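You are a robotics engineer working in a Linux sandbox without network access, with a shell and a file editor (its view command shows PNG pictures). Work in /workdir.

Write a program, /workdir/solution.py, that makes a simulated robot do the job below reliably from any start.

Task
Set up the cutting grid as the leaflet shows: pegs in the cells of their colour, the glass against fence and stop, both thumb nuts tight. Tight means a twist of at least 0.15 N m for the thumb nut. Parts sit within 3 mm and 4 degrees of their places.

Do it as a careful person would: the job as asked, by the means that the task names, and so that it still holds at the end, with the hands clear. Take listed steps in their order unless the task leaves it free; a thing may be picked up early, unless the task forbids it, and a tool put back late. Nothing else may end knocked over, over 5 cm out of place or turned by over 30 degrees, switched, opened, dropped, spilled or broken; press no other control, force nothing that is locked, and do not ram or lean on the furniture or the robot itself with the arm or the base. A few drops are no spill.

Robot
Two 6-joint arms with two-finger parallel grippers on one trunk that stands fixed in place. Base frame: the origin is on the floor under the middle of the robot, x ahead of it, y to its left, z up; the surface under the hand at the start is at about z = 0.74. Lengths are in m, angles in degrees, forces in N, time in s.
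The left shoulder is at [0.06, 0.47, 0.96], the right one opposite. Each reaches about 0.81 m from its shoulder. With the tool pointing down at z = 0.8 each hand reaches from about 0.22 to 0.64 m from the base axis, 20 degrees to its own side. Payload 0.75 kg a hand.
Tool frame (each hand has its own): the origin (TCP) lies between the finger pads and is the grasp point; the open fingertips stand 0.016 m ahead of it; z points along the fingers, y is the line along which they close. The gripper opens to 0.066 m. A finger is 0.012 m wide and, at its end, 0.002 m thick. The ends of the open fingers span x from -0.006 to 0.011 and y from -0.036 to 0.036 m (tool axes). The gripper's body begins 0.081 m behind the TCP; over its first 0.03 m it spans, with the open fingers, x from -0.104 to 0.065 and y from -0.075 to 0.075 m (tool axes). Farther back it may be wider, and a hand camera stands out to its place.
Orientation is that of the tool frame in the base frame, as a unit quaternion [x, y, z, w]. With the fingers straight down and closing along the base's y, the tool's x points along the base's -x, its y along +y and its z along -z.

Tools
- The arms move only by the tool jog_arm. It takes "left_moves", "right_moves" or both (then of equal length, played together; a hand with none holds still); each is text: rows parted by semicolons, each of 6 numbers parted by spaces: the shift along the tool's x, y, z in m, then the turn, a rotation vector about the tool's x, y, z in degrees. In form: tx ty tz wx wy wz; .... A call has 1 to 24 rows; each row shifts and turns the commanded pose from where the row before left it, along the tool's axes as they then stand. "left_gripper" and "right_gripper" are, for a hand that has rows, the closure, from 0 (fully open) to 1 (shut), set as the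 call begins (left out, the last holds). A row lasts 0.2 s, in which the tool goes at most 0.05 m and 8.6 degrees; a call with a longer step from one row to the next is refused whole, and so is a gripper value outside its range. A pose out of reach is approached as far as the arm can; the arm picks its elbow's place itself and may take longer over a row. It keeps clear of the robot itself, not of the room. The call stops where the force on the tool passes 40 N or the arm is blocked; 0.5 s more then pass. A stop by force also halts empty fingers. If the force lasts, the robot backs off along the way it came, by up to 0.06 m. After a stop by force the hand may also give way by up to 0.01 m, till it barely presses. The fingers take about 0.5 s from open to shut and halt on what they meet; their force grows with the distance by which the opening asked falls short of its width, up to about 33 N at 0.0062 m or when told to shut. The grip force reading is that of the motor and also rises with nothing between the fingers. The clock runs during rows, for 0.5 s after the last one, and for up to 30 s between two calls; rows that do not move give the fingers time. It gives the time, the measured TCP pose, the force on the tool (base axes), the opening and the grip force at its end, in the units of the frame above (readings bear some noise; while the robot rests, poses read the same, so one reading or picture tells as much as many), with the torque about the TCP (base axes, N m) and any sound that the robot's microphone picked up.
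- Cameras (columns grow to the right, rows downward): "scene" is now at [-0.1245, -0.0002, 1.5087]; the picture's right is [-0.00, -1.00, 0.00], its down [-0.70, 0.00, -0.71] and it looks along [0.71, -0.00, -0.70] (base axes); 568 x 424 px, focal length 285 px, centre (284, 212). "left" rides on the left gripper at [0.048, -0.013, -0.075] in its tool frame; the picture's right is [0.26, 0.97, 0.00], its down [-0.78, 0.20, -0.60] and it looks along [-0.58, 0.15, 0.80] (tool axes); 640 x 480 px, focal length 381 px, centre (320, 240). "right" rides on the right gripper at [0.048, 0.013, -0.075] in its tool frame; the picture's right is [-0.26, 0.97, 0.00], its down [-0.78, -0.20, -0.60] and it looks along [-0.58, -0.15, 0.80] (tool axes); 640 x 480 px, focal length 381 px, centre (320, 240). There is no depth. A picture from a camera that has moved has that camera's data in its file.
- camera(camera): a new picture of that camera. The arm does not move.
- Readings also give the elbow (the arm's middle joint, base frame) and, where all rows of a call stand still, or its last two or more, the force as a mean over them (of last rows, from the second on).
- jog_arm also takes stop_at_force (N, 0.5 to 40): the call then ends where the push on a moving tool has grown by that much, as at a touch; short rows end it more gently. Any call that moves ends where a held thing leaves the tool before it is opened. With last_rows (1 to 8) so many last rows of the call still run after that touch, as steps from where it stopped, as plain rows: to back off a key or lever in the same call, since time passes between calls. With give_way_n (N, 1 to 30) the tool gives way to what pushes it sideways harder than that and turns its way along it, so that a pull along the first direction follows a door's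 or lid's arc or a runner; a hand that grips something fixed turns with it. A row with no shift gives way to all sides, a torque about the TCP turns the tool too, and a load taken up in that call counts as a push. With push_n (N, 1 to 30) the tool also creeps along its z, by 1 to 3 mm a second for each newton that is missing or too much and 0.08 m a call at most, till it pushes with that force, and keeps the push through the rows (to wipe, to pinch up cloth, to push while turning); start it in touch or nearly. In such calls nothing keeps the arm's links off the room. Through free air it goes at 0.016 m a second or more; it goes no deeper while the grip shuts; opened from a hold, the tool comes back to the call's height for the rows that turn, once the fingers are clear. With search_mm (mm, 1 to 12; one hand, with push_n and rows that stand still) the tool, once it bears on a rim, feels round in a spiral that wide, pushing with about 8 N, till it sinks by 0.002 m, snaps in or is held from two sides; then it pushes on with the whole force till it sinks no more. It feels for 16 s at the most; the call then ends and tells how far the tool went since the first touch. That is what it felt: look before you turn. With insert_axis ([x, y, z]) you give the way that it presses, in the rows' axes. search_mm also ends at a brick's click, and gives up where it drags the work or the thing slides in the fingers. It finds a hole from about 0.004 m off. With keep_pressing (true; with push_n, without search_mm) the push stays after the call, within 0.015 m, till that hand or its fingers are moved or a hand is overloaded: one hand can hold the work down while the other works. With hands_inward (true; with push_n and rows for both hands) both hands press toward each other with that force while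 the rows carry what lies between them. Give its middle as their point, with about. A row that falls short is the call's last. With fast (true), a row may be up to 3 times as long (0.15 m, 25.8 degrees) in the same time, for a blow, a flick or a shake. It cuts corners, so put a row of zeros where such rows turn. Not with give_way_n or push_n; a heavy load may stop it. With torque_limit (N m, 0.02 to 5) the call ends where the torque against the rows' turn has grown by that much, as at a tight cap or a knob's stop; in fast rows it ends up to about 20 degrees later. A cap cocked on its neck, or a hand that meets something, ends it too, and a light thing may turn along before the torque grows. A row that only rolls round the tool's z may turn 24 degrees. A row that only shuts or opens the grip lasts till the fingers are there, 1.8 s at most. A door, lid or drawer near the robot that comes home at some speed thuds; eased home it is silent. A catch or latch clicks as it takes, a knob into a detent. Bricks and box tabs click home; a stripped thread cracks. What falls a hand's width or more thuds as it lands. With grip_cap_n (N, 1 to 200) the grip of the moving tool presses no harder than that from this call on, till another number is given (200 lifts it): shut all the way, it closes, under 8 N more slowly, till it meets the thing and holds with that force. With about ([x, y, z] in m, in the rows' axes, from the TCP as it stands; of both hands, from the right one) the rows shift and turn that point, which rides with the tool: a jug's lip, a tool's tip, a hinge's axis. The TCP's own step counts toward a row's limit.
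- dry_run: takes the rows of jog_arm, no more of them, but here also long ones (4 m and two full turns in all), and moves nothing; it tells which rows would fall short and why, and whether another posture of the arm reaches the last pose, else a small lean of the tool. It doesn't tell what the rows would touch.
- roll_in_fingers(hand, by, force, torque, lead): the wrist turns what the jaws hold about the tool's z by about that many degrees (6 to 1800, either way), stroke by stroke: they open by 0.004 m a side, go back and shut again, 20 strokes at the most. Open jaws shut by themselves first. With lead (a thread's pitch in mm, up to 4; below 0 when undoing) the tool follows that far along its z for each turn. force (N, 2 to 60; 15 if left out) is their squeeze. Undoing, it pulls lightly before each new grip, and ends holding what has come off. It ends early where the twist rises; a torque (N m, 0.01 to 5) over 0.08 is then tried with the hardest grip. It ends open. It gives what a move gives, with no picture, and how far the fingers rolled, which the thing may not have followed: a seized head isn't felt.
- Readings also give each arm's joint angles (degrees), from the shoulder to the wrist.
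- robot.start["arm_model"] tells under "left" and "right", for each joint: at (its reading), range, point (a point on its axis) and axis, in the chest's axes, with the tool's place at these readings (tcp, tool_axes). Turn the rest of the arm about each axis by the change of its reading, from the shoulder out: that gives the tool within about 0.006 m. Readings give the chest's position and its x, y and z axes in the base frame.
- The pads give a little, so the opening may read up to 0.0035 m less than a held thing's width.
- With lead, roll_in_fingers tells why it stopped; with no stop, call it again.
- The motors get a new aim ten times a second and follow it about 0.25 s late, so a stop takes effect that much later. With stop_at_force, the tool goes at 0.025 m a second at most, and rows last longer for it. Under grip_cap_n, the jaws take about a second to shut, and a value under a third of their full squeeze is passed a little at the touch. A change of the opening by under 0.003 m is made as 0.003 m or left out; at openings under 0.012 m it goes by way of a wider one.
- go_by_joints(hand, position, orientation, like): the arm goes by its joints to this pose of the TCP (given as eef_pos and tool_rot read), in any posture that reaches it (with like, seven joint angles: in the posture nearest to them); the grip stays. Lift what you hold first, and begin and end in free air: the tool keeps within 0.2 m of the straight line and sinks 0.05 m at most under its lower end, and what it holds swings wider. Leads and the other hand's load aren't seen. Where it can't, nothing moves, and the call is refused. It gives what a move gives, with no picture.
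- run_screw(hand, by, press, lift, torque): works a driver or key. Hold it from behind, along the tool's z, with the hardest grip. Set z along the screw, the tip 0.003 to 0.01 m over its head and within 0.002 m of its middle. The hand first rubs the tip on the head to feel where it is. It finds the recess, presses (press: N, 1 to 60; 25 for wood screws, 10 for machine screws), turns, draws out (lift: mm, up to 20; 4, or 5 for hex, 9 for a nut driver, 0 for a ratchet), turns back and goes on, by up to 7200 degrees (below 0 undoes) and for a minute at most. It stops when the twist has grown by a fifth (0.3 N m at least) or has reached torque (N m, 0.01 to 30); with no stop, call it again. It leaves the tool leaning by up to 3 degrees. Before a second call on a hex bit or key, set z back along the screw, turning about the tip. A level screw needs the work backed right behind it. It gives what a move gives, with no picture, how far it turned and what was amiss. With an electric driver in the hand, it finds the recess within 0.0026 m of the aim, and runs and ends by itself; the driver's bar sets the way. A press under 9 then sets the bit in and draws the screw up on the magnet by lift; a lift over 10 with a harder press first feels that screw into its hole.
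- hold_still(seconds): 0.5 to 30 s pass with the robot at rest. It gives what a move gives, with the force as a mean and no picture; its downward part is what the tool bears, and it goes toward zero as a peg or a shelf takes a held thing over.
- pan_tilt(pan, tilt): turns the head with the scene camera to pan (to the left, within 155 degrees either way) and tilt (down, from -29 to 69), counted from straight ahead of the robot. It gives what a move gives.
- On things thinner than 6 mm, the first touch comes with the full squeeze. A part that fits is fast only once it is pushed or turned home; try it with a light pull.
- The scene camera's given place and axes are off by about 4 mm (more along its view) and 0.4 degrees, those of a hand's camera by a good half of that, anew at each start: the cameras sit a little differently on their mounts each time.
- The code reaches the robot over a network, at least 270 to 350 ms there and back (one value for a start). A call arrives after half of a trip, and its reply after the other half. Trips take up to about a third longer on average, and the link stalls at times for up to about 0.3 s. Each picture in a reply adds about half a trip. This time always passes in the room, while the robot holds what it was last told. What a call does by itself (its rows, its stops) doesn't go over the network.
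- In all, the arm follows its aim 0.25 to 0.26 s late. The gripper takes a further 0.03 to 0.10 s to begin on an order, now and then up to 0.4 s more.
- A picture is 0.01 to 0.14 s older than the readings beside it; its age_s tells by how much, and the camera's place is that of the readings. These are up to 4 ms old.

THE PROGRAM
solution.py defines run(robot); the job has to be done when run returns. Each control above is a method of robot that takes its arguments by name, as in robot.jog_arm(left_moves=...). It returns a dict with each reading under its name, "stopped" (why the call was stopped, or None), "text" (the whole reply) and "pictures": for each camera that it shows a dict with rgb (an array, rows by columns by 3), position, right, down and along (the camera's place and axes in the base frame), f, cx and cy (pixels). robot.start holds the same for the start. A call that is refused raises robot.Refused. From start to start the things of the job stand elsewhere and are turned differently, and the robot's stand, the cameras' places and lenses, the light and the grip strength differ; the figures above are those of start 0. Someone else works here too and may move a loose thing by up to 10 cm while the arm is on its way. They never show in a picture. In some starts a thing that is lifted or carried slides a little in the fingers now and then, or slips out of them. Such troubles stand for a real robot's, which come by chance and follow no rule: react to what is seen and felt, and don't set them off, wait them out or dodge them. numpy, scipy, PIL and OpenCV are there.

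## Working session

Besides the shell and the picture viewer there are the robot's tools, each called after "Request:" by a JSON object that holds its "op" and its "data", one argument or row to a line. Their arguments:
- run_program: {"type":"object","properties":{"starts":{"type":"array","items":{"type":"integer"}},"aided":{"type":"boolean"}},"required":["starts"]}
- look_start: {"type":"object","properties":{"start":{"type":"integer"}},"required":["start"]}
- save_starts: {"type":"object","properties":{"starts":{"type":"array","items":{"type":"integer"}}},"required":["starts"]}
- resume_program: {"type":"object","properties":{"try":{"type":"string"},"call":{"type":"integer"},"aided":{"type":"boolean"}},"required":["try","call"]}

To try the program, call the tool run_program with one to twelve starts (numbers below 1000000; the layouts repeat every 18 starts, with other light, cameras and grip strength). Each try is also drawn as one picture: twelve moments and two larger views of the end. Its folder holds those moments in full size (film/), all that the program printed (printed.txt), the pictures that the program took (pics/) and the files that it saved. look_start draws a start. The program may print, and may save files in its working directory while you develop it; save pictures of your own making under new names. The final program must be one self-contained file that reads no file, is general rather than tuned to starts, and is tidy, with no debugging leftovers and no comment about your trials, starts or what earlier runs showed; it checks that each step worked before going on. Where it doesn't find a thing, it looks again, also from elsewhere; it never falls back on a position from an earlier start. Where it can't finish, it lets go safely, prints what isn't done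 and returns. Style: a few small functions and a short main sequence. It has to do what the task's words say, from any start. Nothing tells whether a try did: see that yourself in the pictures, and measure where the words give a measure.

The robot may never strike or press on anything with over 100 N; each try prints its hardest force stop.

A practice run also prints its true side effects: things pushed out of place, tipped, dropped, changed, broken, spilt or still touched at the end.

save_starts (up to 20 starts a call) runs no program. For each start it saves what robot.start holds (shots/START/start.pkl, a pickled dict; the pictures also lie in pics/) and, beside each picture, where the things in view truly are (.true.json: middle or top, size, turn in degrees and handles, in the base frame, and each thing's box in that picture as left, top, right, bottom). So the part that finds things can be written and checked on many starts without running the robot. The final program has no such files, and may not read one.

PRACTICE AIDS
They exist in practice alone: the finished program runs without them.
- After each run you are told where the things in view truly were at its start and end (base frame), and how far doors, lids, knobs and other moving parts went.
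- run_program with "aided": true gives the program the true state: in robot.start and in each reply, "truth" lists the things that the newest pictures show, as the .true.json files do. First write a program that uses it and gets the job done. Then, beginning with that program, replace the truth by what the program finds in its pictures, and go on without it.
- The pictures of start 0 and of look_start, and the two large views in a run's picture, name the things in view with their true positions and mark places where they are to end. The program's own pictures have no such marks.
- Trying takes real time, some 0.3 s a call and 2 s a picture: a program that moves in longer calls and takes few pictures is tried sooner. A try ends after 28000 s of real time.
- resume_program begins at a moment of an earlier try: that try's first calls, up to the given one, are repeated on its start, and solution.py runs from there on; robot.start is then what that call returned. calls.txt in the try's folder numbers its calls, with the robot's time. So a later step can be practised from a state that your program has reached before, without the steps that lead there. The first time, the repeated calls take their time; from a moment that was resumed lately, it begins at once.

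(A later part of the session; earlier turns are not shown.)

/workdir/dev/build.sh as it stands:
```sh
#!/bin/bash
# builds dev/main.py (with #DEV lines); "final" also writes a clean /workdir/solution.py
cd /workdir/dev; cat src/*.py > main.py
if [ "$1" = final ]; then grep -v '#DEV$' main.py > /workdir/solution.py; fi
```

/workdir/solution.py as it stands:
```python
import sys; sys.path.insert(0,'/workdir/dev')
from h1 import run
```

```bash
cd /workdir/dev; ./build.sh; cat src/a_*.py src/b_*.py src/c_*.py
```

```text
"""Set up the glass cutting grid as its leaflet shows.

Both arms first calibrate themselves on the grid's lattice. Each part is then found by
the scene camera, measured by a hand camera, measured again in the fingers and steered
onto its place. Poses are 4x4 matrices; lengths are in m and angles in radians.
"""
import itertools

import cv2
import numpy as np
from scipy.ndimage import map_coordinates
from scipy.optimize import least_squares
from scipy.spatial.transform import Rotation

MM, DEG = 0.001, np.pi / 180
UP = np.array([0.0, 0.0, 1.0])
TABLE = 0.74
from devtools import log, draw  #DEV


class Trouble(Exception):
    """A step did not work out; the scene has to be looked at again."""


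# ---------------------------------------------------------------- geometry

def frame(position=(0, 0, 0), rotation=np.eye(3)):
    pose = np.eye(4)
    pose[:3, :3], pose[:3, 3] = rotation, position
    return pose


def spin(axis, angle):
    """Rotation matrix about axis 0, 1 or 2."""
    c, s, i, j = np.cos(angle), np.sin(angle), (axis + 1) % 3, (axis + 2) % 3
    matrix = np.eye(3)
    matrix[i, i], matrix[i, j], matrix[j, i], matrix[j, j] = c, -s, s, c
    return matrix


def flat(x, y, z, yaw=0.0):
    return frame((x, y, z), spin(2, yaw))


def nudge(step):
    """Pose from a shift and a rotation vector."""
    return frame(step[:3], cv2.Rodrigues(np.array(step[3:], float))[0])


def inverse(pose):
    return frame(-pose[:3, :3].T @ pose[:3, 3], pose[:3, :3].T)


def gap(a, b):
    """Shift and rotation vector that lead from pose b to pose a, in base axes."""
    return np.r_[a[:3, 3] - b[:3, 3], Rotation.from_matrix(a[:3, :3] @ b[:3, :3].T).as_rotvec()]


def place(pose, points):
    return np.asarray(points) @ pose[:3, :3].T + pose[:3, 3]


def shifted(pose, shift):
    return frame(pose[:3, 3] + shift, pose[:3, :3])


def yaw_of(pose):
    return np.arctan2(pose[1, 0], pose[0, 0])


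def wrap(angle, period=2 * np.pi):
    return (angle + period / 2) % period - period / 2


def norm(vector):
    return np.linalg.norm(vector, axis=-1)


def pointing(heading, pitch=0.0):
    """Tool orientation: camera facing the heading, fingers leaning that way by pitch."""
    return spin(2, heading) @ spin(1, np.pi - pitch)


def corners(low, high):
    return np.array(list(itertools.product(*zip(low, high))), float)


# ---------------------------------------------------------------- arms

TIP = 0.016                                              # fingertips ahead of the TCP
HEEL, TOE = 0.009, -0.005                                 # their two corners along the tool's x
OPEN = 0.066
DOWN = frame(rotation=pointing(0))
NEAREST = 0.24                                           # x at which the gripper meets the robot's deck
LENS = np.array([47.7, -12.5, -75.0]) * MM               # the left hand's camera in its tool frame
PLAY = np.array([[-0.12, -2.0, -0.6, -0.1, -0.12, -0.15],   # command minus joint angle at
                 [0.12, -0.1, 0.0, 0.1, 0.12, 0.15]]) * DEG   # which a joint moves down / up
SLACK = np.array([0.03, 0.04, 0.05, 0.1, 0.1, 0.15]) * DEG   # errors not worth a correction


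class Arm:
    """One arm: kinematics, calibration and moves that make up for joint friction."""

    def __init__(self, robot, side):
        self.robot, self.side = robot, side
        self.sign = 1 if side == "left" else -1
        model = robot.start["arm_model"][side]
        points = np.array(model["point"] + [model["tcp"]])[[1, 3, 5, 7]]
        self.shoulder = points[0] + robot.start["chest position"]
        self.links = norm(np.diff(points, axis=0))
        self.offsets, self.mount = np.zeros(6), np.eye(4)
        picture = robot.start["pictures"][side]
        self.read(robot.start)
        tool, camera = self.forward(self.q), camera_pose(picture)
        self.lens = frame(LENS * [1, self.sign, 1], tool[:3, :3].T @ camera[:3, :3])
        self.bias = gap(camera, tool @ self.lens)[:3]
        self.white = white_level(picture)
        self.aim, self.play, self.held, self.parked = self.q.copy(), PLAY.copy(), None, False

    def forward(self, q):
        upper = spin(2, q[0]) @ spin(1, q[1])
        fore = upper @ spin(1, q[2])
        hand = fore @ spin(2, q[3]) @ spin(1, q[4]) @ spin(2, q[5])
        return frame(self.shoulder + self.links @ [upper[:, 2], fore[:, 2], hand[:, 2]], hand)

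    def joints(self, pose):
        upper, fore, hand = self.links
        x, y, z = wrist = pose[:3, 3] - hand * pose[:3, 2] - self.shoulder
        elbow = np.arccos(np.clip((wrist @ wrist - upper**2 - fore**2) / (2 * upper * fore), -1, 1))
        lift = np.arctan2(np.hypot(x, y), z) - np.arctan2(fore * np.sin(elbow), upper + fore * np.cos(elbow))
        waist = np.arctan2(y, x)
        r = (spin(2, waist) @ spin(1, lift + elbow)).T @ pose[:3, :3]
        return np.array([waist, lift, elbow, np.arctan2(r[1, 2], r[0, 2]),
                         np.arccos(np.clip(r[2, 2], -1, 1)), np.arctan2(r[2, 1], -r[2, 0])])

    def ease(self, pose):
        """Angle by which the tightest joint stays inside its useful range."""
        q = self.joints(pose) - self.offsets
        room = place(self.forward(q), (0, 0, -0.1))[0] - NEAREST
        return min(q[2] - 22 * DEG, 140 * DEG - q[2], 75 * DEG - abs(q[3]),
                   q[4] - 20 * DEG, 115 * DEG - q[4], 160 * DEG - abs(q[5]), 15 * room)

    def least_x(self):
        """How near the tool truly comes to the robot, which keeps clear of itself by its readings."""
        q = self.joints(frame((NEAREST, 0, 0.8), pointing(0)))
        return place(self.forward(q + self.offsets), (0, 0, -0.1))[0]

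    def bearing(self, point):
        return np.arctan2(point[1] - self.shoulder[1], point[0] - self.shoulder[0])

    @property
    def pose(self):
        return self.forward(self.q + self.offsets)

    def read(self, reply):
        rotation = Rotation.from_quat(reply[self.side + "_tool_rot"]).as_matrix()
        self.q = self.joints(frame(reply[self.side + "_eef_pos"], rotation))
        self.force = np.array(reply[self.side + "_wrist_force"])
        self.width = reply[self.side + "_width"]
        self.twist = reply[self.side + "_ft_torque"][2]
        self.posture = list(reply[self.side + "_joint angles"])

    def jog(self, path, **options):
        """Command these joint vectors, one row each. False if the arm was stopped."""
        poses, self.parked = [self.forward(q) for q in [self.aim, *path]], False
        steps = [gap(inverse(a) @ b, np.eye(4)) for a, b in zip(poses, poses[1:])]
        rows = [" ".join(f"{v:.6f}" for v in (*s[:3], *s[3:] / DEG)) for s in steps]
        for first in range(0, len(rows), 24):
            reply = self.robot.jog_arm(**{self.side + "_moves": ";".join(rows[first:first + 24])}, **options)
            self.read(reply)
            print(self.side, len(rows), 'aim', (np.array(path[-1]) / DEG).round(2), 'lag', ((path[-1] - self.q) / DEG).round(2), (self.pose[:3, 3] / MM).round(1), self.force, self.twist, self.width, options, reply['stopped'], reply['text'][reply['text'].index('head pan'):].split('\n')[1:], file=open('jog.txt', 'a'))  #DEV
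            if reply["stopped"] or "out of reach" in reply["text"]:
                self.aim = self.q.copy()
                return False
            self.aim = np.array(path[:first + 24][-1])
        return True

    def line(self, first, last, step):
        """Joint vectors that take the TCP straight from first to last, within the arm's reach."""
        begin, end = self.forward(first)[:3, 3], self.forward(last)[:3, 3]
        turn = np.abs(last - first)
        angle = min(turn.sum(), turn[[0, 3, 5]].sum() + abs((last - first)[[1, 2, 4]].sum()) + turn[4])
        count = int(max(norm(end - begin) / step, angle / (7.5 * DEG))) + 1
        path = []
        for share in np.arange(1, count) / count:
            pose = self.forward(first + share * (last - first))
            pose[:3, 3] = begin + share * (end - begin)
            wrist = pose[:3, 3] - self.links[2] * pose[:3, 2] - self.shoulder
            excess = max(norm(wrist) - 0.99 * self.links[:2].sum(), 0)
            path.append(self.joints(shifted(pose, -excess * wrist * [1, 1, 0] / norm(wrist[:2]))))
        return path + [last]

    def move(self, pose, step=0.035, **options):
        """One straight move, each joint commanded as far ahead as its friction needs."""
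        before, goal = self.q, self.joints(pose) - self.offsets
        way, lag = goal - before, self.aim - before
        low, high = self.play + np.outer([0.12, -0.12], self.play[1] - self.play[0])
        lead = np.where(way > 0, np.maximum(high, lag), np.minimum(low, lag))
        lead = np.where(np.abs(way) > 1.5 * DEG, np.where(way > 0, self.play[1], self.play[0]), lead)
        first, aim = (np.where(np.abs(way) > SLACK, q + lead, self.aim) for q in (before, goal))
        if not self.jog(self.line(self.aim, first, 0.03) + self.line(first, aim, step) + [aim] * 2, **options):
            return False
        for j in (1, 2):
            if abs(way[j]) > 1.5 * DEG and abs(self.q[j] - goal[j]) < 1.2 * DEG:
                self.play[int(way[j] > 0), j] += 0.7 * (goal[j] - self.q[j])
        return True

    def slopes(self):
        """Change of the fingertips' x, y, z and yaw with each joint."""
        tips = [self.forward(self.q + 1e-4 * row) @ frame((0, 0, TIP)) for row in np.eye(7, 6)]
        return np.array([gap(tip, tips[6])[[0, 1, 2, 5]] for tip in tips[:6]]).T / 1e-4

    def sink(self, depth, aside=(0, 0, 0)):
        """Command the fingertips down and aside (x, y, yaw), sparing the sticky waist and elbow."""
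        slopes, step = self.slopes(), np.zeros(6)
        step[[1, 3, 4, 5]] = np.linalg.solve(slopes[:, [1, 3, 4, 5]], np.insert(np.float64(aside), 2, -depth))
        if depth >= 0 and step[1] < SLACK[1]:
            step[1], step[3:] = 0, np.linalg.solve(slopes[[0, 1, 3], 3:], aside)
        first = self.aim.copy()
        if step[1] > 0:
            first[1] = max(first[1], self.q[1] + self.play[1, 1] - 0.25 * DEG)
        self.jog([first] + self.line(first, first + step, 0.003) + [first + step] * 2)

    def trim(self, pose):
        """A small step toward a pose that is no higher than the tool."""
        miss = gap(pose @ frame((0, 0, TIP)), self.pose @ frame((0, 0, TIP)))
        self.sink(max(-miss[2], 0), miss[[0, 1, 5]])

    def circle(self, first, last, twist, depth=0.0):
        """Wrist spiral between these radii, twisting to and fro and sinking by that depth."""
        share = np.arange(1, 22) / 21
        angles, radii = share * 6 * np.pi, first + share * (last - first)
        steps = np.c_[radii * np.cos(angles), radii * np.sin(angles), -depth * share, twist * np.sin(angles * 1.4)]
        steps = np.r_[steps, [(0, 0, -depth, 0)] * 2]
        path, slopes = np.tile(self.aim, (len(steps), 1)), self.slopes()
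        path[:, [1, 3, 4, 5]] += np.linalg.solve(slopes[:, [1, 3, 4, 5]], steps.T).T
        self.jog(list(path))

    def reset(self, pose):
        """Go to a pose by an absolute order, so that the command is known exactly again."""
        aim = self.joints(pose) - self.offsets
        order = self.forward(aim)
        self.read(self.robot.go_by_joints(hand=self.side, position=order[:3, 3].tolist(), like=self.posture,
                                          orientation=Rotation.from_matrix(order[:3, :3]).as_quat().tolist()))
        self.aim = aim

    def go(self, pose, within=0.004, tries=6, **options):
        """Move through free air and correct until the TCP is that close."""
        for _ in range(tries):
            if not self.move(pose, **options):
                raise Trouble(f"the {self.side} arm was stopped on its way")
            miss = gap(pose, self.pose)
            if norm(miss[:3]) < within and norm(miss[3:]) < max(within * 6, 0.3 * DEG):
                break

    def grip(self, width, rows=4, **options):
        closure = float(np.clip(1 - width / OPEN, 0, 1))
        self.jog([self.aim] * rows, **{self.side + "_gripper": closure}, **options)

    def roll(self, angle, step=22 * DEG, wait=0, **options):
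        """Turn the last joint alone to this angle. False if the twist stopped it."""
        angles = np.linspace(self.aim[5], angle, int(abs(angle - self.aim[5]) / step) + 2)[1:]
        return self.jog([self.aim] * wait + [np.r_[self.aim[:5], a] for a in angles], **options)

    def look(self):
        picture = self.robot.camera(camera=self.side)["pictures"][self.side]
        q = self.joints(shifted(camera_pose(picture), -self.bias) @ inverse(self.lens))
        self.q, tool = q, self.forward(q + self.offsets)
        return View(picture, tool @ self.lens @ self.mount, self.white, tool, self.width)


# ---------------------------------------------------------------- pictures

PALETTE = {"table": (-0.27, -0.18), "grey": (0, 0), "wood": (0.28, -0.36), "red": (0.9, -0.09),
           "yellow": (0.15, -0.9), "blue": (-0.37, 0.54), "teal": (-1.0, 0)}   # log R/G and log B/G
FINGER = np.r_[corners((-6, 0, 16), (11, 6, 16)), corners((-15, 0, -70), (25, 36, -36))] * MM


def camera_pose(picture):
    axes = np.c_[picture["right"], picture["down"], picture["along"]]
    return frame(picture["position"], Rotation.from_matrix(axes).as_matrix())


def white_level(picture):
    """Log colour that a grey as bright as the green table has in this camera."""
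    level = np.log(cv2.GaussianBlur(np.float32(picture["rgb"]), (0, 0), 1) + 8).reshape(-1, 3)
    green = (level[:, 1] - level[:, [0, 2]].max(1)) * (level[:, 1] > 4)
    return np.median(level[green > max(0.08, np.quantile(green, 0.97) / 2)], 0) - np.insert(PALETTE["table"], 1, 0)


class View:
    """A picture with the pose of its camera and a mask of what the fingers hide."""

    def __init__(self, picture, camera, white, tool=None, width=0):
        self.rgb = cv2.GaussianBlur(np.float32(picture["rgb"]), (0, 0), 0.7 if tool is not None else 0.4)
        self.focal, self.centre = picture["f"], np.array([picture["cx"], picture["cy"]]) - 0.5
        self.camera, self.tool = camera, tool
        self.raw = (picture, camera, white, tool, width)  #DEV
        level = np.float32(np.log(self.rgb + 8) - white)
        self.light, tint = level.mean(2), level[..., ::2] - level[..., 1:2]
        self.unlike = {name: norm(tint - np.float32(value)) for name, value in PALETTE.items()}
        self.hidden = np.zeros(self.light.shape, np.uint8)
        if tool is not None:
            fingers = [place(tool, (FINGER + [0, width / 2, 0]) * [1, side, 1]) for side in (1, -1)]
            near = cv2.dilate(self.cover(fingers), np.ones((25, 25)))
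            dull = self.like("grey") + self.like("table") + self.like("wood") > 0.5
            dark = cv2.morphologyEx(np.uint8(dull & (self.light < -0.4)), cv2.MORPH_CLOSE, np.ones((3, 3)))
            self.hidden = cv2.dilate(cv2.morphologyEx(dark, cv2.MORPH_OPEN, np.ones((7, 7))) & near, np.ones((7, 7)))

    def like(self, colour, rivals=PALETTE):
        """Map from 0 to 1 of how surely each pixel has this colour and not a rival one."""
        rival = np.min([self.unlike[name] for name in rivals if name != colour], 0)
        return np.clip(0.5 + 4 * (rival - self.unlike[colour]), 0, 1)

    def pixels(self, points):
        local = place(inverse(self.camera), points)
        return self.focal * local[..., :2] / np.maximum(local[..., 2:], 0.002) + self.centre

    def ground(self, uv, height):
        """Points at this height that these pixels show."""
        rays = np.c_[(uv - self.centre) / self.focal, np.ones(len(uv))] @ self.camera[:3, :3].T
        return self.camera[:3, 3] + rays * (height - self.camera[2, 3]) / np.minimum(rays[:, 2:], -1e-3)

    def cover(self, solids):
        """Mask of the pixels that these convex solids cover."""
        mask = np.zeros(self.light.shape, np.uint8)
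        for points in solids:
            cv2.fillConvexPoly(mask, cv2.convexHull(np.int32(self.pixels(points) * 16)), 1, shift=4)
        return mask

    def disk(self, diameter):
        """Mask as wide as a thing of this diameter on the table in the middle of the picture."""
        pixels = self.focal * diameter * self.camera[2, 2] / (TABLE - self.camera[2, 3])
        return cv2.getStructuringElement(cv2.MORPH_ELLIPSE, (int(pixels) | 1,) * 2)

    def sample(self, image, points):
        return pick(image, self.pixels(points))

    def clear(self, uv):
        inside = (uv > 3).all(-1) & (uv < np.array(self.hidden.shape[::-1]) - 4).all(-1)
        return inside & (pick(self.hidden, uv, 0) == 0)

    def sees(self, points):
        return self.clear(self.pixels(points))

    def rates(self, pose, points, directions):
        """Picture normals of edges of a model, and their pixel shift per nudge of its pose."""
        local = place(inverse(self.camera) @ pose, points)
        rotation = (inverse(self.camera) @ pose)[:3, :3]
        plane = np.cross(local, directions @ rotation.T)
        plane /= np.maximum(norm(plane[:, :2]), 1e-9)[:, None]
        pull = self.focal / local[:, 2:] * plane @ rotation
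        return plane[:, :2], np.c_[pull, np.cross(points, pull)]


def pick(image, uv, order=1):
    if image.ndim == 3:
        return np.stack([pick(image[..., k], uv, order) for k in range(image.shape[2])], -1)
    return map_coordinates(image, [uv[..., 1], uv[..., 0]], order=order, mode="nearest")


def grow(mask, pixels):
    return cv2.dilate(mask, np.ones((2 * pixels + 1,) * 2))


def peak(response, offsets):
    """Place and height of the maximum in each row, between the samples."""
    k = np.clip(response.argmax(1), 1, len(offsets) - 2)
    left, top, right = (response[np.arange(len(k)), k + d] for d in (-1, 0, 1))
    between = np.clip((left - right) / np.minimum(2 * (left - 2 * top + right), -1e-9), -1, 1)
    return offsets[k] + between * (offsets[1] - offsets[0]), top * (top >= np.maximum(left, right))


def robust_step(rates, shifts, weights, scale, stiffness, home):
    """Nudge that explains most of the pixel shifts, held by springs toward the nudge home."""
    step = np.zeros(6)
    for width in (1, 1, 0.6, 0.4, 0.4):
        w = weights / (1 + ((shifts - rates @ step) / np.maximum(scale * width, 0.5))**2)**2
        step = np.linalg.solve(rates.T @ (rates * w[:, None]) + np.diag(stiffness),
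                               rates.T @ (w * shifts) + stiffness * home)
    return step
```

```bash
cd /workdir/dev; cat src/d_*.py src/e_*.py src/f_*.py
```

```text
# ---------------------------------------------------------------- the grid

PITCH, WALL, COLUMNS, ROWS = 0.018, 0.002, 16, 12
DECK = TABLE + 0.016                                     # the grid's frame lies on its top
GRID_HALF = np.array([COLUMNS, ROWS]) * PITCH / 2 + WALL / 2
MARKED = {"red": [(1, 3), (5, 3)], "yellow": [(1, 5), (1, 6)], "blue": [(7, 1), (8, 1), (7, 10), (8, 10)]}


def cell(i, j):
    return np.stack(np.broadcast_arrays((i - (COLUMNS - 1) / 2) * PITCH, (j - (ROWS - 1) / 2) * PITCH, 0.0), -1)


def wall_points():
    """Points on the middle of the walls' tops, with the direction of their wall."""
    rows = [(*cell(i + a, j + b), *direction)
            for along in (-0.22, 0, 0.22)
            for a, b, direction in ((-0.5, along, (0, 1, 0)), (along, -0.5, (1, 0, 0)))
            for i in range(COLUMNS + direction[1]) for j in range(ROWS + direction[0])]
    return np.array(rows)[:, :3], np.array(rows)[:, 3:]


WALLS, WALL_WAYS = wall_points()


def snap_to_walls(view, pose, chosen, reach, guess, stiffness):
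    """One fitting step of the chosen wall points to bright bands in the picture."""
    points, ways = WALLS[chosen], WALL_WAYS[chosen]
    across = np.cross(ways, UP)
    rates = view.rates(pose, points, ways)[1]
    scale = np.sum(rates[:, :3] * across, 1)
    offsets, blur = np.linspace(-reach, reach, 25), np.maximum(0.4 * MM, 1 / np.abs(scale))[:, None]

    def level(shift):
        return view.sample(view.light, place(pose, points[:, None] + across[:, None] * (offsets + shift)[..., None]))

    rise, fall = (np.maximum(level(s * (WALL / 2 - blur)) - level(s * (WALL / 2 + blur)), 0) for s in (-1, 1))
    shifts, strength = peak(np.sqrt(rise * fall), offsets)
    step = robust_step(rates, shifts * scale, strength > 0.12, np.abs(scale) * reach / 2,
                       stiffness, gap(inverse(pose) @ guess, np.eye(4)))
    return pose @ nudge(step), (strength > 0.12) & (np.abs(shifts * scale - rates @ step) < 0.8)


def match_cells(view, pose, clear, most):
    """Shift the lattice by whole cells so that its outline and colours fit; also the misfit.

    A seated peg hides its cell, but shows the same colour a little higher.
    """
    i, j = np.mgrid[-3:COLUMNS + 3, -3:ROWS + 3]
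    points = place(pose, cell(i, j))
    seen, table = clear(points), view.sample(view.like("table"), points) > 0.4
    likes = {colour: view.like(colour, ["grey", "table", "teal", *MARKED]) for colour in MARKED}
    low, high = ({colour: view.sees(p) & (view.sample(likes[colour], p) > 0.4) for colour in MARKED}
                 for p in (points, points + 0.013 * UP))

    def misfit(shift, doubt):
        a, b = i - shift[0], j - shift[1]
        within = (a >= 0) & (a < COLUMNS) & (b >= 0) & (b < ROWS)
        marks = [(colour, (a == m) & (b == n)) for colour in MARKED for m, n in MARKED[colour]]
        wrong = sum(4 * (at & seen & ~low[colour]).sum() for colour, at in marks) + (seen & table & within).sum()
        right = sum((at & (low[colour] | high[colour])).sum() for colour, at in marks)
        return wrong + doubt * (0.3 * (seen & ~table & ~within).sum() + norm(shift) - 2 * right)

    shift = min(itertools.product(range(-most, most + 1), repeat=2), key=lambda s: misfit(s, 1))
    return pose @ flat(shift[0] * PITCH, shift[1] * PITCH, 0), misfit(shift, 0)


def fit_grid(view, guess, solids=(), cells=0, near=False):
    """The grid's pose from the lattice that these solids leave in sight; None if it doesn't fit.

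    The guess may be off by so many whole cells; a near one is trusted for height and tilt.
    """
    covered = cv2.dilate(view.cover(solids), np.ones((9, 9)))

    def clear(points):
        return view.sees(points) & (pick(covered, view.pixels(points), 0) == 0)

    seen = clear(place(guess, WALLS))
    if seen.sum() < 40:
        return None
    uv = view.pixels(place(guess, WALLS[seen]))
    seed = WALLS[seen][norm(uv - np.median(uv, 0)).argmin()]
    distance = norm(WALLS - seed)
    patch = WALLS[seen & (distance < 0.05)]
    span = np.arange(-9, 9, 1.5) * MM
    tried = [guess @ flat(*seed + [x, y, 0], turn * DEG) @ frame(-seed)
             for x in span for y in span for turn in ((-2, 0, 2) if near else (-6, -3, 0, 3, 6))]
    pose = tried[view.sample(view.light, np.array([place(t, patch) for t in tried])).mean(1).argmax()]
    springs = np.array([1e4, 1e4, 1e6, 4e4, 4e4, 4e3] if near else [1e4] * 3 + [4e3] * 3)
    for radius, reach in ((45, 4), (60, 4), (80, 4), (110, 4), (150, 4), (400, 3), (400, 2)):
        chosen = clear(place(pose, WALLS)) & (distance < radius * MM)
        pose, good = snap_to_walls(view, pose, chosen, reach * MM, guess, springs)
    pose, misfit = match_cells(view, pose, clear, cells)
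    for reach in (2, 1.2, 1):
        pose, good = snap_to_walls(view, pose, clear(place(pose, WALLS)), reach * MM, pose, springs / 100)
    log('   grid fit', good.sum(), len(good), 'misfit', round(misfit, 1), (gap(pose, guess) / ([MM] * 3 + [DEG] * 3)).round(1))  #DEV
    return pose if good.sum() > 30 and good.mean() > 0.6 and misfit < 7 else None


# ---------------------------------------------------------------- the parts

def box(length, width, low, high, x=0):
    return np.array([(1, 1), (-1, 1), (-1, -1), (1, -1)]) * [length / 2, width / 2] + [x, 0], low, high


def disc(diameter, low, high, x=0):
    angles = (np.arange(12) + 0.5) * 30 * DEG
    return np.c_[np.cos(angles), np.sin(angles)] * diameter / 2 + [x, 0], low, high


class Shape:
    """Upright prisms in mm, the origin under their middle: their edges, and what else they hide."""

    def __init__(self, colour, prisms, holes=(), extras=(), rounding=0.8):
        self.colour, self.rounding = colour, rounding * MM
        self.solids = [np.array([(*p, z) for p in ring for z in (low, high)]) * MM
                       for ring, low, high in (*prisms, *extras)]
        self.size = np.ptp(np.concatenate(self.solids), axis=0)
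        self.body = Shape(colour, prisms[:1], extras=extras) if len(prisms) > 1 else self   # without the pegs
        rows = []
        for k, (ring, low, high) in enumerate([*prisms, *((ring[::-1], low, high) for ring, low, high in holes)]):
            ring = np.c_[ring, np.zeros(len(ring))]
            sides = np.cross(np.roll(ring, -1, 0) - ring, UP)
            sides /= norm(sides)[:, None]
            for a, b, side, before in zip(ring, np.roll(ring, -1, 0), sides, np.roll(sides, 1, 0)):
                for p, q, other in ((a + high * UP, b + high * UP, UP), (a + low * UP, b + low * UP, -UP),
                                    (a + low * UP, a + high * UP, before)):
                    count = int(norm(q - p) / 1.5 + 0.5)
                    rows += [(*(p + (q - p) * (n + 0.5) / count) * MM, *side, *other, high - low < 1, k >= len(prisms))
                             for n in range(count)]
        rows = np.array(rows)
        self.points, self.faces = rows[:, :3], rows[:, 3:9].reshape(-1, 2, 3)
        self.flat, self.hole = rows[:, 9] > 0, rows[:, 10] > 0

    def edges(self, view, pose):
        """The outline: model points, their pixels, normals pointing off the part, and rates.

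        Edges of tall faces that are seen nearly edge-on are left out: such faces mirror the room.
        """
        sight = place(inverse(pose), view.camera[:3, 3]) - self.points
        facing = np.einsum("nkd,nd->nk", self.faces, sight) / norm(sight)[:, None]
        normals, rates = view.rates(pose, self.points, np.cross(self.faces[:, 0], self.faces[:, 1]))
        outward = np.sign(np.sum(rates[:, :3] * self.faces[np.arange(len(facing)), facing.argmin(1)], 1))[:, None]
        normals, rates, uv = normals * outward, rates * outward, view.pixels(place(pose, self.points))
        covered = pick(view.cover([place(pose, solid) for solid in self.solids]), uv + 2.5 * normals, 0) > 0
        rim = (facing.max(1) > GRAZING * (self.size[2] > 0.004)) & ((facing.min(1) < 0) | self.flat) & (self.hole | ~covered)
        keep = rim & (sight @ pose[:3, :3].T @ view.camera[:3, 2] < -0.02)
        inset = self.rounding * (np.abs(facing).sum(1) / np.maximum(norm(facing), 1e-6) - 1) * norm(rates[:, :3])
        return self.points[keep], (uv - normals * inset[:, None])[keep], normals[keep], rates[keep]


GRAZING = 0.25
PEG = 15.2
SHAPES = {
    "stop": Shape("yellow", [box(40, 18, 10, 26), box(PEG, PEG, 1, 10, -9), box(PEG, PEG, 1, 10, 9)]),
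    "fence": Shape("red", [box(100, 18, 10, 24), box(PEG, PEG, 1, 10, -36), box(PEG, PEG, 1, 10, 36)]),
    "foot": Shape("blue", [box(40, 22, 10, 22), box(PEG, PEG, 1, 10, -9), box(PEG, PEG, 1, 10, 9)], extras=[disc(6, 22, 35)]),
    "glass": Shape("teal", [box(170, 50, 0, 3)], rounding=0),
    "bar": Shape("grey", [box(194, 24, 13.9, 14)], holes=[disc(7, 13.9, 14, -81), disc(7, 13.9, 14, 81)], rounding=0),
    "nut": Shape("grey", [disc(28, 4, 16)], holes=[disc(6.5, 15.9, 16)]),
}


def search(view, shape, like, poses, shifts, margin=2 * MM):
    """Of these poses, each with these shifts, the one whose outline best parts like from unlike."""
    best, found = -1, poses[0]
    for pose in poses:
        points, _, normals, rates = shape.edges(view, pose)
        chosen = slice(None, None, max(len(points) // 60, 1) if len(shifts) > 100 else 1)
        uv = view.pixels(place(pose, points[chosen]) + shifts[:, None])
        across = normals[chosen] * np.maximum(margin * norm(rates[chosen, :3]), 1)[:, None]
        seen = view.clear(uv)
        contrast = pick(like, uv - across) - pick(like, uv + across)
        scores = np.sum(contrast * seen, 1) / np.maximum(seen.sum(1), 0.5 * len(across) + 1)
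        if scores.max() > best:
            best, found = scores.max(), shifted(pose, shifts[scores.argmax()])
    return found, best


def find_edges(view, colour, uv, normals, reach):
    """For each pixel: how far along its normal the colour ends, and whether it does so there."""
    like, offsets, ahead = view.like(colour), np.arange(-reach, reach + 0.1, 0.5), normals[:, None]
    uv = uv[:, None] + ahead * offsets[:, None]
    inner, outer = pick(view.rgb, uv - ahead), pick(view.rgb, uv + ahead)
    strength = (norm(inner - outer) / (norm(inner + outer) + 60) * pick(like, uv - 3 * ahead)
                * (1 - 0.8 * pick(like, uv + 3 * ahead)))
    shifts, strength = peak(strength, offsets)
    return shifts, strength > 0.012


def refine(view, shape, guess, free=False):
    """Fit a part's outline, at the height and tilt of the guess unless it is free; also the share that fits."""
    pose, stiffness = guess, np.array([1e5, 1e5, 2e4, 300, 10, 4] if free else [1e5, 1e5, 4e10, 1e8, 1e8, 4])
    for reach in (10, 10, 7, 5, 3, 3, 2, 2):
        _, uv, normals, rates = shape.edges(view, pose)
        shifts, found = find_edges(view, shape.colour, uv, normals, reach)
        found &= view.clear(uv + normals * shifts[:, None])
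        step = robust_step(rates, shifts, found, reach / 1.5, stiffness, gap(inverse(pose) @ guess, np.eye(4)))
        pose = pose @ nudge(step)
    seen = view.clear(uv)
    return pose, np.sum(seen & found & (np.abs(shifts - rates @ step) < 1.2)) / max(seen.sum(), 25)


def find_hole(view, nut, radius=0.005):
    """Middle of the dark hole in the top of a nut that is near this pose, and how dark it is."""
    spots = lattice(radius, 0.0002) + 0.016 * UP
    ring = np.c_[disc(2, 0, 0)[0], np.zeros(12)]
    depth = sum(sign * view.sample(view.light, place(nut, spots[:, None] + size * MM * ring)).mean(1) / 2
                for size, sign in ((2.2, -1), (2.9, -1), (3.6, 1), (4.3, 1)))
    return place(nut, spots[depth.argmax()]), depth.max()


# ---------------------------------------------------------------- calibration

TRAVEL = TABLE + 0.10                                    # TCP height between places


def solve_calibration(arms, shots, grid):
    """Joint offsets, camera mounts and grid pose that explain the shots; also the worst miss."""
    spread = np.r_[np.tile(np.r_[[3 * DEG] * 6, 2 * MM, 2 * MM, 4 * MM, [0.3 * DEG] * 3], 2), 0.02, 0.02, 0.1]

    def misses(x):
        values = x * spread
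        for arm, own in zip(arms, values[:24].reshape(2, 12)):
            arm.offsets, arm.mount = own[:6], nudge(own[6:])
        pose = grid @ flat(*values[24:26], 0, values[26])
        errors = [gap(pose @ seen @ inverse(arm.lens @ arm.mount), arm.forward(q + arm.offsets))
                  for arm, q, seen in shots]
        return np.array(errors) / ([0.5 * MM] * 3 + [0.1 * DEG] * 3), pose

    best = least_squares(lambda x: np.r_[misses(x)[0].ravel(), x], np.zeros(27), method="lm").x
    errors, pose = misses(best)
    return pose, np.abs(errors).max()


def viewpoint(arm, target, height=TABLE + 0.14, turn=0.0, pitch=0.0):
    """A reachable tool pose at that height whose camera looks at the target, or near it."""
    rotation = pointing(arm.bearing(target) + turn, pitch)
    lens = frame(rotation=rotation) @ arm.lens
    depth = (target[2] - height - lens[2, 3]) / lens[2, 2]
    pose = frame(target - depth * lens[:3, 2] - lens[:3, 3], rotation)
    back = (arm.shoulder - pose[:3, 3]) * [1, 1, 0]
    for _ in range(30):
        if arm.joints(pose)[2] > 35 * DEG:
            break
        pose = shifted(pose, 0.01 * back / norm(back))
    return shifted(pose, (max(NEAREST + 0.02 - place(pose, (0, 0, -0.1))[0], 0), 0, 0))


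def rise(arm):
    """Up to travel height."""
    if arm.pose[2, 3] < TRAVEL - 0.01:
        arm.move(shifted(arm.pose, (TRAVEL - arm.pose[2, 3]) * UP), step=0.02)


def let_go(arm, room=0.012):
    """Open the fingers a little and lift them off."""
    if 0.008 < arm.width < OPEN - 0.004:
        arm.grip(min(arm.width + room, OPEN), rows=5)
    arm.held = None
    rise(arm)
    if arm.width < OPEN - 0.004:
        arm.grip(OPEN)


def park(arm):
    """Open the hand and take it out of the way of the head's camera and of the other arm."""
    if not arm.parked:
        pose = frame((0.27, arm.sign * 0.56, 1.0), pointing(0))
        let_go(arm)
        arm.go(pose, within=1)
        arm.reset(pose)
        arm.parked = True


def calibrate(arms, grid):
    """Look at the grid from many postures with each arm; the grid's pose."""
    shots = []
    for arm in arms:
        arm.offsets, arm.mount = np.zeros(6), np.eye(4)
    for arm in arms:
        missed = 0
        for height, turn, pitch in ((0.95, 0, 0), (0.93, -35, -15), (0.88, -70, 0), (0.86, -30, 20), (0.85, 0, 0),
                                    (0.86, 0, 25), (0.86, 35, 15), (0.88, 70, -5), (0.88, 20, -20)):
            arm.go(viewpoint(arm, grid[:3, 3], height, arm.sign * turn * DEG, pitch * DEG), within=1)
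            view = arm.look()
            pose = fit_grid(view, grid, cells=3)
            draw(view, [], 'cal', pose) if pose is None else None  #DEV
            worst, missed = 0, missed + (pose is None)
            if pose is not None:
                shots.append((arm, arm.q, inverse(pose) @ view.camera))
                grid, worst = solve_calibration(arms, shots, grid)
                log('  cal', arm.side, round(worst, 1), (arm.offsets / DEG).round(2), grid[:2, 3].round(4), round(yaw_of(grid) / DEG, 2))  #DEV
            if worst > 6 or missed > 2:
                raise Trouble("the pictures of the grid do not agree")
        park(arm)
    return grid
```

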